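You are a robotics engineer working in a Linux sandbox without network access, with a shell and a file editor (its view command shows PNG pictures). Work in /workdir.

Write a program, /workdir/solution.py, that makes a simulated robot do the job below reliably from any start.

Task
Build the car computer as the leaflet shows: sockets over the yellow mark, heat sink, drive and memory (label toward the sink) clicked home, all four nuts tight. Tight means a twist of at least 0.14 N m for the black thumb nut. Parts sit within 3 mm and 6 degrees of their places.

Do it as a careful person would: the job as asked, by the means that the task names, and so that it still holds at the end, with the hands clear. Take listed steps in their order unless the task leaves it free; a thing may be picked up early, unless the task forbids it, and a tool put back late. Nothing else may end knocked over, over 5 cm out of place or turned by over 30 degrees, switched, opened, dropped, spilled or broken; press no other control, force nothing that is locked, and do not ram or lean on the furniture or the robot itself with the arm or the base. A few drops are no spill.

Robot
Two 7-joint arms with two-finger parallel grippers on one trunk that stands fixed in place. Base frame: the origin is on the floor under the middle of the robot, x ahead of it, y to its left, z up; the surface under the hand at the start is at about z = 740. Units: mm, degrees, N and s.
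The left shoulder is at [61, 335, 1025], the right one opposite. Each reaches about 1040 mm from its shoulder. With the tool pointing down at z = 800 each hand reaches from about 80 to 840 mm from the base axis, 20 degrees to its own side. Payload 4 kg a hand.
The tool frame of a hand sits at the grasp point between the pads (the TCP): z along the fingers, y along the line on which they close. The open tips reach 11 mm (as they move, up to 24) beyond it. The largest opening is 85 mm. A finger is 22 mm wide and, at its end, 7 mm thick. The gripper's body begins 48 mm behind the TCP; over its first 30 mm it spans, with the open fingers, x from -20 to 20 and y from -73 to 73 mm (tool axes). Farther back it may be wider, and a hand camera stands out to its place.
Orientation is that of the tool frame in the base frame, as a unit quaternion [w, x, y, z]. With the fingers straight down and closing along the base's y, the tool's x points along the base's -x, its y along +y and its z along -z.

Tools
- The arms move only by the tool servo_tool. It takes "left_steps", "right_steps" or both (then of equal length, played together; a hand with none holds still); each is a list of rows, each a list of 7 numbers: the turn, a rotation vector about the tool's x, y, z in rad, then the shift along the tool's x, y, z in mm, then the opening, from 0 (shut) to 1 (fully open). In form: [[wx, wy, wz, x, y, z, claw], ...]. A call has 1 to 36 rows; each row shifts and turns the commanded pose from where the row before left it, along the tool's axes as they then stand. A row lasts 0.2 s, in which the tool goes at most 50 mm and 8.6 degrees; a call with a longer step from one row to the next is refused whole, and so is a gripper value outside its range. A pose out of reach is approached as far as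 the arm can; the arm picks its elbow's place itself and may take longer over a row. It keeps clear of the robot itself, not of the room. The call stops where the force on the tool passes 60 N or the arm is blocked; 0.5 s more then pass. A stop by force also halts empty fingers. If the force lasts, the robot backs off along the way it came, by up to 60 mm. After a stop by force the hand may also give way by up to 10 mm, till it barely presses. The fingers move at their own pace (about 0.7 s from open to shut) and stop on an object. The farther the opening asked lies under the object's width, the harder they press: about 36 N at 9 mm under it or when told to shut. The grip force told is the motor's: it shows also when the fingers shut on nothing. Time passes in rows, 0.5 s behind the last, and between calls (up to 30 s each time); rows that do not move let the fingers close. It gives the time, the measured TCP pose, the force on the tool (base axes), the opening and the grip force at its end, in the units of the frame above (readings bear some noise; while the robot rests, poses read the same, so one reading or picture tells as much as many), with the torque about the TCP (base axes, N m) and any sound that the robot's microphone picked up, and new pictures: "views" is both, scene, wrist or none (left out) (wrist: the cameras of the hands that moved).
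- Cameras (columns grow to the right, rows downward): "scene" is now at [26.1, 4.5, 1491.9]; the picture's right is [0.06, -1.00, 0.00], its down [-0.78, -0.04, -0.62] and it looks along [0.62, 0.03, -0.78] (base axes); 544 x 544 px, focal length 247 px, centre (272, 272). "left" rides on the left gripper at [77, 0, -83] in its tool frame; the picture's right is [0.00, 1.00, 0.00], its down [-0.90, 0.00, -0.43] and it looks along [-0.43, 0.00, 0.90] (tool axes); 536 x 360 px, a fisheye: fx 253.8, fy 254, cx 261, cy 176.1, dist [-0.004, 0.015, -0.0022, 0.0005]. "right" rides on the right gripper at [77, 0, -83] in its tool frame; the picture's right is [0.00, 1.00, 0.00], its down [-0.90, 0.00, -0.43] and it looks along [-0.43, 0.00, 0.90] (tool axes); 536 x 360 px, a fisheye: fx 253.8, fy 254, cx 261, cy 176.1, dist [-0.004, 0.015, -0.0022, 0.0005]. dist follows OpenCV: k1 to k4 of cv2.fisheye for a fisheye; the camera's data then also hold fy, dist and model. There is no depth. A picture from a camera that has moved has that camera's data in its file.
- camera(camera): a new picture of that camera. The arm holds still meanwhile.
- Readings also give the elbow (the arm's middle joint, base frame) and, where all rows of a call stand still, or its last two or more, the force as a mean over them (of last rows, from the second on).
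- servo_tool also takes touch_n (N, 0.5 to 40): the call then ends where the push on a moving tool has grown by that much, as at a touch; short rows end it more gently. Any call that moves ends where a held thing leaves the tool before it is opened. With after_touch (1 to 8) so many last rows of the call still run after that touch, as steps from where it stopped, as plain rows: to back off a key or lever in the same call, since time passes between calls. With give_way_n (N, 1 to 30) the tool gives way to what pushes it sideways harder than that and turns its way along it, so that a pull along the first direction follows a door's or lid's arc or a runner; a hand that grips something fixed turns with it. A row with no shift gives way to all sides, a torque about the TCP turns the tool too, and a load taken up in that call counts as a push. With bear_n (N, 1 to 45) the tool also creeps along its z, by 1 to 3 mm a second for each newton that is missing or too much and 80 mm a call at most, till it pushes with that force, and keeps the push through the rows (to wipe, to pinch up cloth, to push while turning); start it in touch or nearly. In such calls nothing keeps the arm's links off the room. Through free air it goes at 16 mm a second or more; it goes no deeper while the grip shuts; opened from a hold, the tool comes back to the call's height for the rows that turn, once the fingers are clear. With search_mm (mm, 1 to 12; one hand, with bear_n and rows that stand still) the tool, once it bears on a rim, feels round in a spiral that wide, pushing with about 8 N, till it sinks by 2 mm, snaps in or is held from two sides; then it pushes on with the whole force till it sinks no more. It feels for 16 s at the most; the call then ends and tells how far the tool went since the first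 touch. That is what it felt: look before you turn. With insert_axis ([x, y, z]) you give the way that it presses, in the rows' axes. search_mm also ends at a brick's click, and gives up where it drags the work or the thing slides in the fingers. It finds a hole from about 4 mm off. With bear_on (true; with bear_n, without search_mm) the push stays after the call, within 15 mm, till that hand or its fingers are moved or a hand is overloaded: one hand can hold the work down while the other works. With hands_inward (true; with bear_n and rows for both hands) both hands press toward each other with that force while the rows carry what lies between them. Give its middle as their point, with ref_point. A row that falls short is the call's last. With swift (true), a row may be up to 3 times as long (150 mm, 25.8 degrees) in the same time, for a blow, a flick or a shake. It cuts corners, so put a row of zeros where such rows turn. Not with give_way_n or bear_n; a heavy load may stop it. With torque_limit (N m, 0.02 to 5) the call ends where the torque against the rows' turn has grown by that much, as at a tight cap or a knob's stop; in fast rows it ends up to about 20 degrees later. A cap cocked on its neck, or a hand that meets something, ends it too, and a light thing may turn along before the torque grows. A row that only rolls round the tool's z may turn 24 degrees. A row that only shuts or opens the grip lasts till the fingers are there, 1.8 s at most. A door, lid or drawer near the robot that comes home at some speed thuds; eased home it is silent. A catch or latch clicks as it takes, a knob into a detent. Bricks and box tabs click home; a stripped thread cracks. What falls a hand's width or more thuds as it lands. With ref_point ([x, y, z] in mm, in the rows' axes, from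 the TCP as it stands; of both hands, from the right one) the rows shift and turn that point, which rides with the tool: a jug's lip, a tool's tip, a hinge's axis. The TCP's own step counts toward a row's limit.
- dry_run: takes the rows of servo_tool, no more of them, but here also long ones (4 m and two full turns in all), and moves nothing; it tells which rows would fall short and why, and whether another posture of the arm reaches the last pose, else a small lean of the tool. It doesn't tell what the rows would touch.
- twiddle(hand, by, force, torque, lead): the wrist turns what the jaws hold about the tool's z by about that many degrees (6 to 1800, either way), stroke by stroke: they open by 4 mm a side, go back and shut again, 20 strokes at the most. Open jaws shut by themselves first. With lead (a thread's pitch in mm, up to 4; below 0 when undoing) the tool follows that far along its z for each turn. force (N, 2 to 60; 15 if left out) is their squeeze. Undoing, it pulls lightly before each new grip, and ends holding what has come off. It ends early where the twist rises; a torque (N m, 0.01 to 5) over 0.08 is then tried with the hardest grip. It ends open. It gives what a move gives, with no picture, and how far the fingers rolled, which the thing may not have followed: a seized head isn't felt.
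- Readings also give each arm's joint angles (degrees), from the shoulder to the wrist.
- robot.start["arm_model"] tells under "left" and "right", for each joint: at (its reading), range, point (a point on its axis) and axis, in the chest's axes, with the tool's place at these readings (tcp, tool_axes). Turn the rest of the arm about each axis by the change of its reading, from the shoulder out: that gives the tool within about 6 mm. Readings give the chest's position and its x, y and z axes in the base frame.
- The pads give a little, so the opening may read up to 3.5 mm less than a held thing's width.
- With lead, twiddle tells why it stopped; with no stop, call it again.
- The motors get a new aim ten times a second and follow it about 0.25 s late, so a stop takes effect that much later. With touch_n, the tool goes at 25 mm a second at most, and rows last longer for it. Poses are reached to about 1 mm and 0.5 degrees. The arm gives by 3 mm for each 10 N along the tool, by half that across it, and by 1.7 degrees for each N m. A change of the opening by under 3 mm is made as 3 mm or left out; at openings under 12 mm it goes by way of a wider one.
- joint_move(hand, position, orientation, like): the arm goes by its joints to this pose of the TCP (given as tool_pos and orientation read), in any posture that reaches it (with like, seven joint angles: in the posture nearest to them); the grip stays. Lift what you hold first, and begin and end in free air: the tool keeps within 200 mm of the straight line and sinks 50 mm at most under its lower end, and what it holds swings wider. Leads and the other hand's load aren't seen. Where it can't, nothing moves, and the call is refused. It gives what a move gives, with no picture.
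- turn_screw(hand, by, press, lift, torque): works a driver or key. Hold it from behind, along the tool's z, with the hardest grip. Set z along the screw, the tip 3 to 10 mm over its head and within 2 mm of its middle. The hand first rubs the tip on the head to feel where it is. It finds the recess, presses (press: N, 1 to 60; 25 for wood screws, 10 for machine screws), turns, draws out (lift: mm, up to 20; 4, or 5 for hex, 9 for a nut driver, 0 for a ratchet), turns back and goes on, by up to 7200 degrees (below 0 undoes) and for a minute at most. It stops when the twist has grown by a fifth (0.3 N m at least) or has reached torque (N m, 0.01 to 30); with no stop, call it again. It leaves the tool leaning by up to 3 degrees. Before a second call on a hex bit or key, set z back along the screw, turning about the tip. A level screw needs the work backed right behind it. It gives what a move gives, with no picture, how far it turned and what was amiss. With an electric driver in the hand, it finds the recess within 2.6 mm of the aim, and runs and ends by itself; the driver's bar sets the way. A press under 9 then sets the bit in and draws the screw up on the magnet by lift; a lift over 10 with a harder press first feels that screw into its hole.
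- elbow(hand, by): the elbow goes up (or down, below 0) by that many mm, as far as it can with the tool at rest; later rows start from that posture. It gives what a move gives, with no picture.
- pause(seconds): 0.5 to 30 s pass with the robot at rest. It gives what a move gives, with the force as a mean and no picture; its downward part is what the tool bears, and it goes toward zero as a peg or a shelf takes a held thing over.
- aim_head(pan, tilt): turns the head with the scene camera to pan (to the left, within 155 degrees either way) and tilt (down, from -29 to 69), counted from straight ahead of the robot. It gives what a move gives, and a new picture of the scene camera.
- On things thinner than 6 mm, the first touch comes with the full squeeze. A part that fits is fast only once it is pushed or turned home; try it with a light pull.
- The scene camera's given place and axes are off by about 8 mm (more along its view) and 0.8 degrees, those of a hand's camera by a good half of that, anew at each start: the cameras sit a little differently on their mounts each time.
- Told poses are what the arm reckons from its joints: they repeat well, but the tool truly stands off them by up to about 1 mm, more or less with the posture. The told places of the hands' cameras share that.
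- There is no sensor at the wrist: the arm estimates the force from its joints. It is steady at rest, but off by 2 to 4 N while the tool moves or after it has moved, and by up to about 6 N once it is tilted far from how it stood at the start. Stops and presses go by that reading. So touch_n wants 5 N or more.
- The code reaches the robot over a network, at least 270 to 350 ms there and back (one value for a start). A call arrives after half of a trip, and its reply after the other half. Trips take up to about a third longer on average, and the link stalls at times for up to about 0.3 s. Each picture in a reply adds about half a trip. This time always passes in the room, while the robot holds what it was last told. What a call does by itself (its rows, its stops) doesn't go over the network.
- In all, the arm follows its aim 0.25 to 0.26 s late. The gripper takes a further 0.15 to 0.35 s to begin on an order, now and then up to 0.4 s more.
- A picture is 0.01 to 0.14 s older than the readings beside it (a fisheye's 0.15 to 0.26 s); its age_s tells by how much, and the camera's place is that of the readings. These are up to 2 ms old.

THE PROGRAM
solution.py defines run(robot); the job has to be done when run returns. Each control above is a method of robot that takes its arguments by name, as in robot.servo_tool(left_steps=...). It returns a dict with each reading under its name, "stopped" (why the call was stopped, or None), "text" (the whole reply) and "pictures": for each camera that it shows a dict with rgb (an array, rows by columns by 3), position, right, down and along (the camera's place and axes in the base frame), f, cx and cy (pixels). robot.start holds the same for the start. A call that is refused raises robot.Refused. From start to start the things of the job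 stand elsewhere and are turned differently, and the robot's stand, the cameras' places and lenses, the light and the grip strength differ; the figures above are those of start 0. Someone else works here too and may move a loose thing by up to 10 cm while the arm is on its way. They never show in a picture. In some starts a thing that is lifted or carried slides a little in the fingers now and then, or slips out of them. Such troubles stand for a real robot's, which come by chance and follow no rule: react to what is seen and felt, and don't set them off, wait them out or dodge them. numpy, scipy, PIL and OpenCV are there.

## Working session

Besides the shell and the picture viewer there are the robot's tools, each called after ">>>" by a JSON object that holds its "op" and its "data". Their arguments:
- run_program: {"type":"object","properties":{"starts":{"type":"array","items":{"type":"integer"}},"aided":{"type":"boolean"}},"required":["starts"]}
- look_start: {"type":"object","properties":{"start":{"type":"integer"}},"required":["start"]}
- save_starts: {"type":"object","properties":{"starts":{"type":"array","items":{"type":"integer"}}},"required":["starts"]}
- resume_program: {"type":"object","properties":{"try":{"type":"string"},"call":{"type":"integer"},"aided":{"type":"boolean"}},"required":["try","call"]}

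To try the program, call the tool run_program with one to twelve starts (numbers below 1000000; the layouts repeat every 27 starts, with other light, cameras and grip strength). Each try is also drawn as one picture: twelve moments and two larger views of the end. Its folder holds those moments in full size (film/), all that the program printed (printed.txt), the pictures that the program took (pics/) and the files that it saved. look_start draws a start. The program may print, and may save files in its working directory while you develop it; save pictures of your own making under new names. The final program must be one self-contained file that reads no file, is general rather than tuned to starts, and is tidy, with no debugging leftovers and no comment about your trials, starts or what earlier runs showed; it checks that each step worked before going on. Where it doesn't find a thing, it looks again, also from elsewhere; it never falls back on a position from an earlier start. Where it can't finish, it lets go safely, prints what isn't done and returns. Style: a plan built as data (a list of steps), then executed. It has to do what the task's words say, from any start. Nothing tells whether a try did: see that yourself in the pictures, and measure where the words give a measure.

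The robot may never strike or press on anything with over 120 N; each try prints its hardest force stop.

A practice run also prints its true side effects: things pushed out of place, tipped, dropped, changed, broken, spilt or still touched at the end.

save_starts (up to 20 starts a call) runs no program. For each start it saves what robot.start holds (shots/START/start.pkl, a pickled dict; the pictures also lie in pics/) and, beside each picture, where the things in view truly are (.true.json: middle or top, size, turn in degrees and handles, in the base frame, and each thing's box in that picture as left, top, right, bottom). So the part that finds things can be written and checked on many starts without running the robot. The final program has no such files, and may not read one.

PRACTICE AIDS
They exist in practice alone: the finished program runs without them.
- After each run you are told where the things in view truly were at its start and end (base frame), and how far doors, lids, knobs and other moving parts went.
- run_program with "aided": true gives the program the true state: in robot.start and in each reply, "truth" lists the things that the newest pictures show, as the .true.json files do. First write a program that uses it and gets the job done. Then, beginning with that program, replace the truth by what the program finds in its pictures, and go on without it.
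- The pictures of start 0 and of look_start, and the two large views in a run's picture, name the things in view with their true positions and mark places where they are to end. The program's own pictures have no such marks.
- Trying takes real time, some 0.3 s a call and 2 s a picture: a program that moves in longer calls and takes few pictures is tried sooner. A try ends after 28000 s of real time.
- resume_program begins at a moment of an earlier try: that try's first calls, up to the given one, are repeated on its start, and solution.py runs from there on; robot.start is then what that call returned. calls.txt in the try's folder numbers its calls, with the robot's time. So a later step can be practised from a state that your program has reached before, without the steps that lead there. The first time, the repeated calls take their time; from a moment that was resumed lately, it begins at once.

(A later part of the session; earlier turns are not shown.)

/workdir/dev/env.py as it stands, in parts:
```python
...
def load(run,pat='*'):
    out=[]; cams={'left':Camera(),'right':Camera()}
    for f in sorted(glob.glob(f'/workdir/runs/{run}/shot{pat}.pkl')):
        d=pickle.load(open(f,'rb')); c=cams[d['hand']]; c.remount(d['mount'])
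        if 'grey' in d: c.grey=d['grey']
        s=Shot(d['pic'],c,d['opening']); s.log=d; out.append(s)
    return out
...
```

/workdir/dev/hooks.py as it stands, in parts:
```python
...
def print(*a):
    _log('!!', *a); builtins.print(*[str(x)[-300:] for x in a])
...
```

View /workdir/v/a.png

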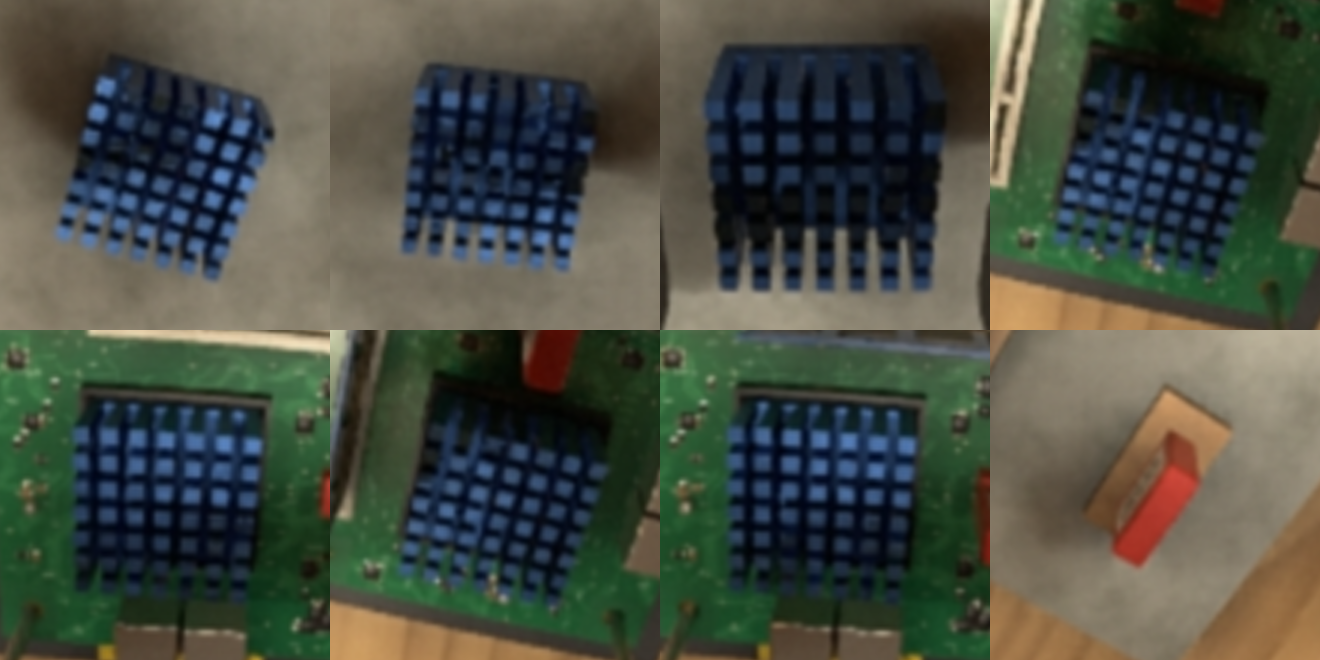

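```bash
cd /workdir; sed -n '/begin nut 1/,/nut 1 done/p' runs/014_start4/log.txt | cut -c1-230 | tail -24; sed -n '/begin memory/,/memory done/p' runs/014_start4/log.txt | cut -c1-200 | grep servo; cat dev/e7.py | head -40
```

```text
[368|684]   l servo 12 [496.2  92.1 879.1] r-3 l0 e1348 F [-0.9  1.6  0.7] w22.0 
[369|684]  hold #95 share 0.19 change [ 0.   0.2 -0.5] [-0.6  0.  -0. ] total [ 0.   0.3 -0.5] [-0.6  0.  -0. ]  vs[-0,-1,-1 y-88.0 T1]
[369|684]  measure #95 top plate True share 0.77 moved [-1.3 -0.4  0.7] 0.5deg -> (449.0,40.0,805.4 y-2.6 t0.2)  vs[0,-1,-2 y-92.0 T0]
[370|686]   l servo 4 [496.1  91.5 851.4] r-3 l1 e1334 F [-0.8  0.7  2.6] w22.0 
[371|686]  hold #96 share 0.37 change [ 0.  -0.2  0.1] [-0.2 -0.  -0. ] total [ 0.1  0.  -0.4] [-0.8 -0.  -0. ]  vs[1,-1,-0 y-89.0 T1]
[371|686]  measure #96 top plate True share 0.83 moved [ 0.1 -0.2  0.2] 0.2deg -> (449.1,39.8,805.6 y-2.3 t0.2)  vs[0,-1,-1 y-92.0 T0]
[372|688]   l servo 1 [494.9  91.4 848.6] r-3 l1 e1334 F [-0.6  0.1  1. ] w22.0 
[372|688]  home [495.6  91.6 837.4]
[373|690]   l servo 7 touch_n=9 [495.6  91.8 841.1] r-3 l1 e1330 F [-1.6  0.4  5.5] w22.0 
[374|692]   l servo 5 bear_n=5 [495.6  91.8 841.1] r-3 l1 e1331 F [-1.7  0.5  5.8] w22.0 
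[375|694]   l servo 1 [495.6  91.8 841.1] r-3 l1 e1331 F [-0.8 -0.1  1.3] w30.8 
[376|696]   l servo 1 [495.4  92.2 843.5] r-3 l0 e1334 F [-0.7 -0.7  0.1] w30.8 
[377|697]   l servo 1 [495.5  91.8 841.2] r-3 l0 e1333 F [-1.5 -0.1  0.6] w30.8 
[378|759]   l twidd 0 by=900 lead=0.7 torque=0.25 [494.6  92.2 837.9] r178 l1 e1307 F [-1.4  1.6  1.1] w32.5  fingers rolled: 900.0
[379|760]   l servo 1 [495.7  92.2 839.8] r176 l0 e1305 F [-1.2  0.8 -0.1] w32.5 
[380|832]   l twidd 0 by=900 lead=0.7 torque=0.25 [494.3  92.9 837.4] r176 l1 e1298 F [-0.8  0.4 -0.3] w32.5  fingers rolled: 900.0
[381|833]   l servo 1 [495.2  91.7 837.8] r176 l0 e1299 F [-0.4 -0.3  0.9] w32.5 
[382|875]   l twidd 0 by=900 lead=0.7 torque=0.25 [494.6  93.  837.1] r167 l0 e1294 F [-0.5  0.1 -0.2] w32.5 the twist at the wrist rose to the torque asked for fingers rolled: 364.0
[383|876]   l servo 1 [495.2  91.9 837. ] r167 l0 e1293 F [-0.2  0.7  0.2] w32.5 
[384|897]   l twidd 0 by=900 lead=0.7 torque=0.25 [495.5  92.1 836.7] r-15 l0 e1353 F [-0.7  1.1  0.4] w32.5 the twist at the wrist rose to the torque asked for fingers rolled: 1.0
[385|898]   l servo 4 [495.6  92.  861.8] r-15 l0 e1363 F [-0.6 -0.2  0. ] w32.5 
[391|906]  measure #97,98 top plate True share 0.80 moved [ 0.6  0.1 -0.1] 0.4deg -> (449.7,39.9,805.5 y-2.3 t0.3)  vs[1,-1,-1 y-92.0 T0]
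[391|906]  measure #97,98 thumb nut True share 0.94 moved [-0.8  0.3 -0.6] 0.2deg -> (495.1,92.4,804.6 y57.7 t0.5)  vs[0,-1,-1 y-120.0 T0]
[391|906] === nut 1 done cpu 6
[195|377]   l servo 21 [634.2 150.5 824.3] r-67 l12 e1252 F [-0.4  0.4  1.5] w14.3 
[197|379]   l servo 1 [635.9 152.7 815.8] r-68 l12 e1249 F [ 0.3 -0.7  0.8] w14.3 
[198|381]   l servo 5 touch_n=11 [635.3 156.9 796.5] r-68 l12 e1242 F [ 0.  -0.9  1.8] w14.3 
[199|382]   l servo 1 [635.  156.8 796.4] r-68 l12 e1242 F [-1.2 -0.7  2.4] w3.1 
[200|384]   l servo 4 [635.4 156.9 810.9] r-68 l12 e1249 F [-0.1 -0.3 -2.5] w3.1 
[201|387]   l servo 12 [488.6  34.9 893. ] r-52 l12 e1327 F [-0.4  2.  -0.9] w3.1 
[203|390]   l servo 8 [489.6  35.2 814.4] r-52 l12 e1296 F [ 0.2 -0.6  2.9] w3.1 
[205|392]   l servo 1 [489.9  34.9 811.1] r-52 l12 e1294 F [-0.6 -0.3  1.3] w3.1 
[206|395]   l servo 7 touch_n=9 [489.6  34.5 805.5] r-52 l12 e1291 F [-1.7  0.6  2. ] w3.1 stopped in row 7 (left hand): TOUCH; the commanded pose now lies on the row's line, as far along as the tool 
[207|396]   l servo 3 touch_n=9 [489.6  34.5 805.5] r-52 l12 e1291 F [-3.4  1.6  9. ] w3.1 
[208|398]   l servo 5 bear_n=20 [489.7  34.3 802.1] r-52 l12 e1289 F [-6.7  3.5 20.5] w3.1  heard: snap
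[209|400]   l servo 1 [489.6  34.4 802.1] r-52 l12 e1289 F [-0.7  0.7  1.5] w11.9 
[210|402]   l servo 5 [489.7  29.2 830.4] r-51 l12 e1301 F [-0.4  0.7 -1.4] w11.9 
def run(robot):
    np.set_printoptions(suppress=True, linewidth=200, precision=1)
    job=Job(robot); L=job.arms[0]
    def say(tag): print(f"  {tag:22s}",L.pose[:3,3],'F',L.read('ft_force'),'w',L.opening,'t',L.readings['t'])
    top=tool_pose((440,90,785),150)
    job.park(job.arms[1]); L.claw=0.; L.move(top)
    for case in range(7):
        L.claw=0.; L.move(top); L.move(top); L.feel(raised(top,-25),2); print('case',case); say('touch')
        if case==0: L.play(L.still(5),bear_n=30)
        elif case<6: L.press(30)
        if case<6: say('bear')
        if case==2: L.grip(9); say('open')
        if case==3: L.play(L.still(2)); say('still')
        if case==4: L.move(raised(L.pose,1)); say('up 1')
        if case==5: L.call('pause',seconds=.5); say('pause'); L.grip(9); say('open'); L.play(L.still(2)); say('still')
        L.move(raised(L.pose,20),speed=10); say('up 20')
    rng=np.random.default_rng(0)
    for mode in ('tracked','measured'):
      for at,yaw in (((608,-56,860),260),((626,125,860),240),((560,100,860),150)):
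        home=tool_pose(at,yaw); L.move(home); L.move(home); last=L.pose; E=[]
        for k in range(10):
            goal=shifted(home,rng.uniform(-8,8,3)*(1 if k%2 else .1)) if mode=='measured' else shifted(last,home[:3,3]-last[:3,3]+rng.uniform(-8,8,3)*(1 if k%2 else .1))
            st=inverse(last if mode=='tracked' else L.pose)@goal
            L.play([[*np.radians(rotation_vector(st[:3,:3])).tolist(),*st[:3,3].tolist(),L.claw/85]]); last=goal
            E.append(L.pose[:3,3]-goal[:3,3])
        E=np.array(E); print(mode,at,'sd',np.array2string(E.std(0),precision=2),'mean',E.mean(0),'x',E[:,0],'y',E[:,1])
    for n in (0,2,4):
        E=[]
        for k in range(8):
            goal=shifted(home,rng.uniform(-8,8,3)); L.play(L.rows([goal],15,3)+L.still(n)); E.append(L.pose[:3,3]-goal[:3,3])
        print('still',n,np.array2string(np.std(E,0),precision=2))
    for n in (1,2,3):
        L.play(L.still(n)); say(f'still {n}')
    print(L.readings['text'])
```

```bash
cd /workdir; python3 - <<'E'
import pickle
d=pickle.load(open('shots/0/start.pkl','rb'))
for h in ('left','right'): print(d['arm_model'][h]['range'], d['arm_model'][h]['at'], d[h+'_joint angles'])
E
grep -h 'twidd' runs/014_*/log.txt | awk '{print $8,$9,$10,$11,$12,$13}' | sed 's/.* r/r/' | awk '{print $1}' | tr '\n' ' ' | cut -c1-900; echo; head -c 1500 runs/014_start4/calls.txt; grep -h TEXT runs/014_*/log.txt | cut -c1-150 | head -20
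```

```text
[[-175.0, 175.0], [-126.0, 126.0], [-175.0, 175.0], [2.0, 145.0], [-175.0, 175.0], [-117.0, 117.0], [-175.0, 175.0]] [7.24, 19.27, -30.52, 76.56, 9.7, 86.6, 142.85] [7.2, 19.3, -30.5, 76.6, 9.7, 86.6, 142.9]
[[-175.0, 175.0], [-126.0, 126.0], [-175.0, 175.0], [2.0, 145.0], [-175.0, 175.0], [-117.0, 117.0], [-175.0, 175.0]] [-30.7, 21.67, -71.98, 88.04, 20.66, 85.32, 138.25] [-30.7, 21.7, -72.0, 88.0, 20.7, 85.3, 138.2]
r-176 r-176 r-38 r-38 r-167 r-168 r-24 r-28 r-179 r-180 r-31 r-34 r-1 r-180 r-180 r-161 r-169 r-179 r-179 r-26 r-30 r178 r178 r-26 r-39 r1 r0 r-180 r-180 r-157 r15 r178 r178 r-43 r-48 r-5 r-155 r-155 r34 r34 r-178 r-178 r-22 r-26 r-0 r0 r-0 r10 r178 r176 r167 r-15 r-179 r-179 r-137 r-138 r177 r177 r-31 r-47 r-25 r176 r176 r-51 r-56 r4 r5 r-5 r-176 r-177 r-24 r-26 

1 5.5 s servo_tool
2 11.2 s servo_tool
3 12.2 s servo_tool
4 12.8 s camera
5 14.9 s servo_tool
6 16.0 s servo_tool
7 16.3 s camera
8 18.5 s servo_tool
9 19.6 s servo_tool
10 20.0 s camera
11 22.4 s servo_tool
12 23.4 s servo_tool
13 23.8 s camera
14 26.0 s servo_tool
15 27.1 s servo_tool
16 27.5 s camera
17 29.6 s servo_tool
18 30.6 s servo_tool
19 31.0 s camera
20 33.7 s servo_tool
21 35.3 s servo_tool
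22 36.4 s servo_tool
23 36.8 s camera
24 38.9 s servo_tool
25 40.0 s servo_tool
26 40.3 s camera
27 42.4 s servo_tool
28 43.4 s servo_tool
29 43.8 s camera
30 46.1 s servo_tool
31 47.1 s servo_tool
32 47.6 s camera
33 49.6 s servo_tool
34 50.8 s servo_tool
35 51.1 s camera
36 53.2 s servo_tool
37 54.3 s servo_tool
38 54.7 s camera
39 66.4 s servo_tool
40 67.5 s servo_tool
41 67.9 s camera
42 71.1 s servo_tool
43 72.2 s servo_tool
44 72.5 s camera
45 75.6 s servo_tool
46 76.7 s servo_tool
47 77.0 s camera
48 79.7 s servo_tool
49 80.9 s servo_tool
50 81.3 s camera
51 84.0 s servo_tool
52 85.1 s servo_tool
53 85.5 s camera
54 88.5 s servo_tool
55 89.6 s servo_tool
56 90.0 s camera
57 93.1 s servo_tool
58 94.1 s servo_tool
59 94.5 s camera
60 99.4 s servo_tool
61 103.3 s servo_tool
62 104.3 s servo_tool
63 104.7 s camera
64 107.5 s servo_tool
65 108.6 s servo_tool
66 109.0 s camera
67 111.9 s servo_tool
68 113.0 s servo_tool
69 113.4 s camera
70 116.0 s servo_tool
71 117.1 s servo_tool
72 117.5 s camera
73 120.2 s servo_tool
74 121.3 s servo_tool
75 121.7 s camera
76 124.5 s servo[169|316]      TEXT [ 16.4  51.5 -14.8  56.1  12.1  73.7  60.3] ["left joints allow a turn about the tool's z of: [130.0, -260.0]", 'heard: thud']
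[444|1140]      TEXT [ 36.3  55.2 -10.   55.    9.3  71.9  -4.2] ["right joints allow a turn about the tool's z of: [190.0, -200.0]", 'the right tool 
[484|1401]      TEXT [28.4 49.8 -5.6 66.5  4.  69.9 -2.9] ["right joints allow a turn about the tool's z of: [200.0, -210.0]", 'the right tool went si
[510|1455]      TEXT [27.5 48.8 -6.1 68.8  3.8 69.3 -3.2] ["right joints allow a turn about the tool's z of: [200.0, -210.0]", 'the right tool went si
[180|339]      TEXT [ 27.   50.3 -20.6  76.2  21.1  57.8  46.2] ["left joints allow a turn about the tool's z of: [150.0, -270.0]", 'the left tool wen
[379|687]      TEXT [24.8 55.  -4.3 56.2  3.5 79.8 -0.9] ["left joints allow a turn about the tool's z of: [200.0, -200.0]", 'the left tool went since
[422|947]      TEXT [ 19.   40.2 -19.4  90.9  21.1  38.6 -16. ] ["right joints allow a turn about the tool's z of: [220.0, -220.0]", 'the right tool w
[487|1434]      TEXT [-38.3  25.  -31.4 123.  -18.9  26.5  76.9] ["right joints allow a turn about the tool's z of: [290.0, -190.0]", 'the right upper
[494|1449]      TEXT [-38.6  25.  -31.3 123.9 -21.6  25.5  79.9] ["right joints allow a turn about the tool's z of: [290.0, -190.0]", 'the right upper
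[501|1464]      TEXT [-38.9  25.1 -30.7 124.  -22.8  25.8  81.9] ["right joints allow a turn about the tool's z of: [300.0, -190.0]", 'the right upper
[508|1478]      TEXT [-38.5  25.1 -30.3 124.  -23.9  25.6  82.7] ["right joints allow a turn about the tool's z of: [300.0, -190.0]", 'the right upper
[515|1493]      TEXT [-38.3  25.  -29.6 123.9 -25.3  26.3  84.8] ["right joints allow a turn about the tool's z of: [300.0, -180.0]", 'the right upper
[416|792]      TEXT [33.8 43.6  7.2 80.3 -5.6 56.8  3.6] ["left joints allow a turn about the tool's z of: [210.0, -210.0]", 'the left tool went since
[764|1807]      TEXT [-36.2  64.1 -63.9 110.9 -56.1  -1.6 123.7] ["right joints allow a turn about the tool's z of: [340.0, -200.0]", 'the right upper
[784|1851]      TEXT [-36.   63.2 -61.9 111.  -58.   -1.3 122.6] ["right joints allow a turn about the tool's z of: [340.0, -280.0]", 'the right upper
[805|1896]      TEXT [-36.   64.3 -64.1 111.2 -52.7  -2.8 120.6] ["right joints allow a turn about the tool's z of: [340.0, -200.0]", 'the right upper
[827|1942]      TEXT [-36.2  63.6 -62.2 110.9 -54.3  -0.9 120.1] ["right joints allow a turn about the tool's z of: [340.0, -280.0]", 'the right upper
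[848|1987]      TEXT [-36.2  63.3 -62.  110.5 -57.   -0.1 123.3] ["right joints allow a turn about the tool's z of: [340.0, -280.0]", 'the right upper
[130|255]      TEXT [ -8.1  31.3   2.6  99.  -23.   55.7 -17.3] ["left joints allow a turn about the tool's z of: [270.0, -190.0]", 'heard: thud']
[849|1982]      TEXT [ 39.9  57.4 -20.8  47.7  17.9  77.1  -4. ] ["right joints allow a turn about the tool's z of: [190.0, -190.0]"]
```

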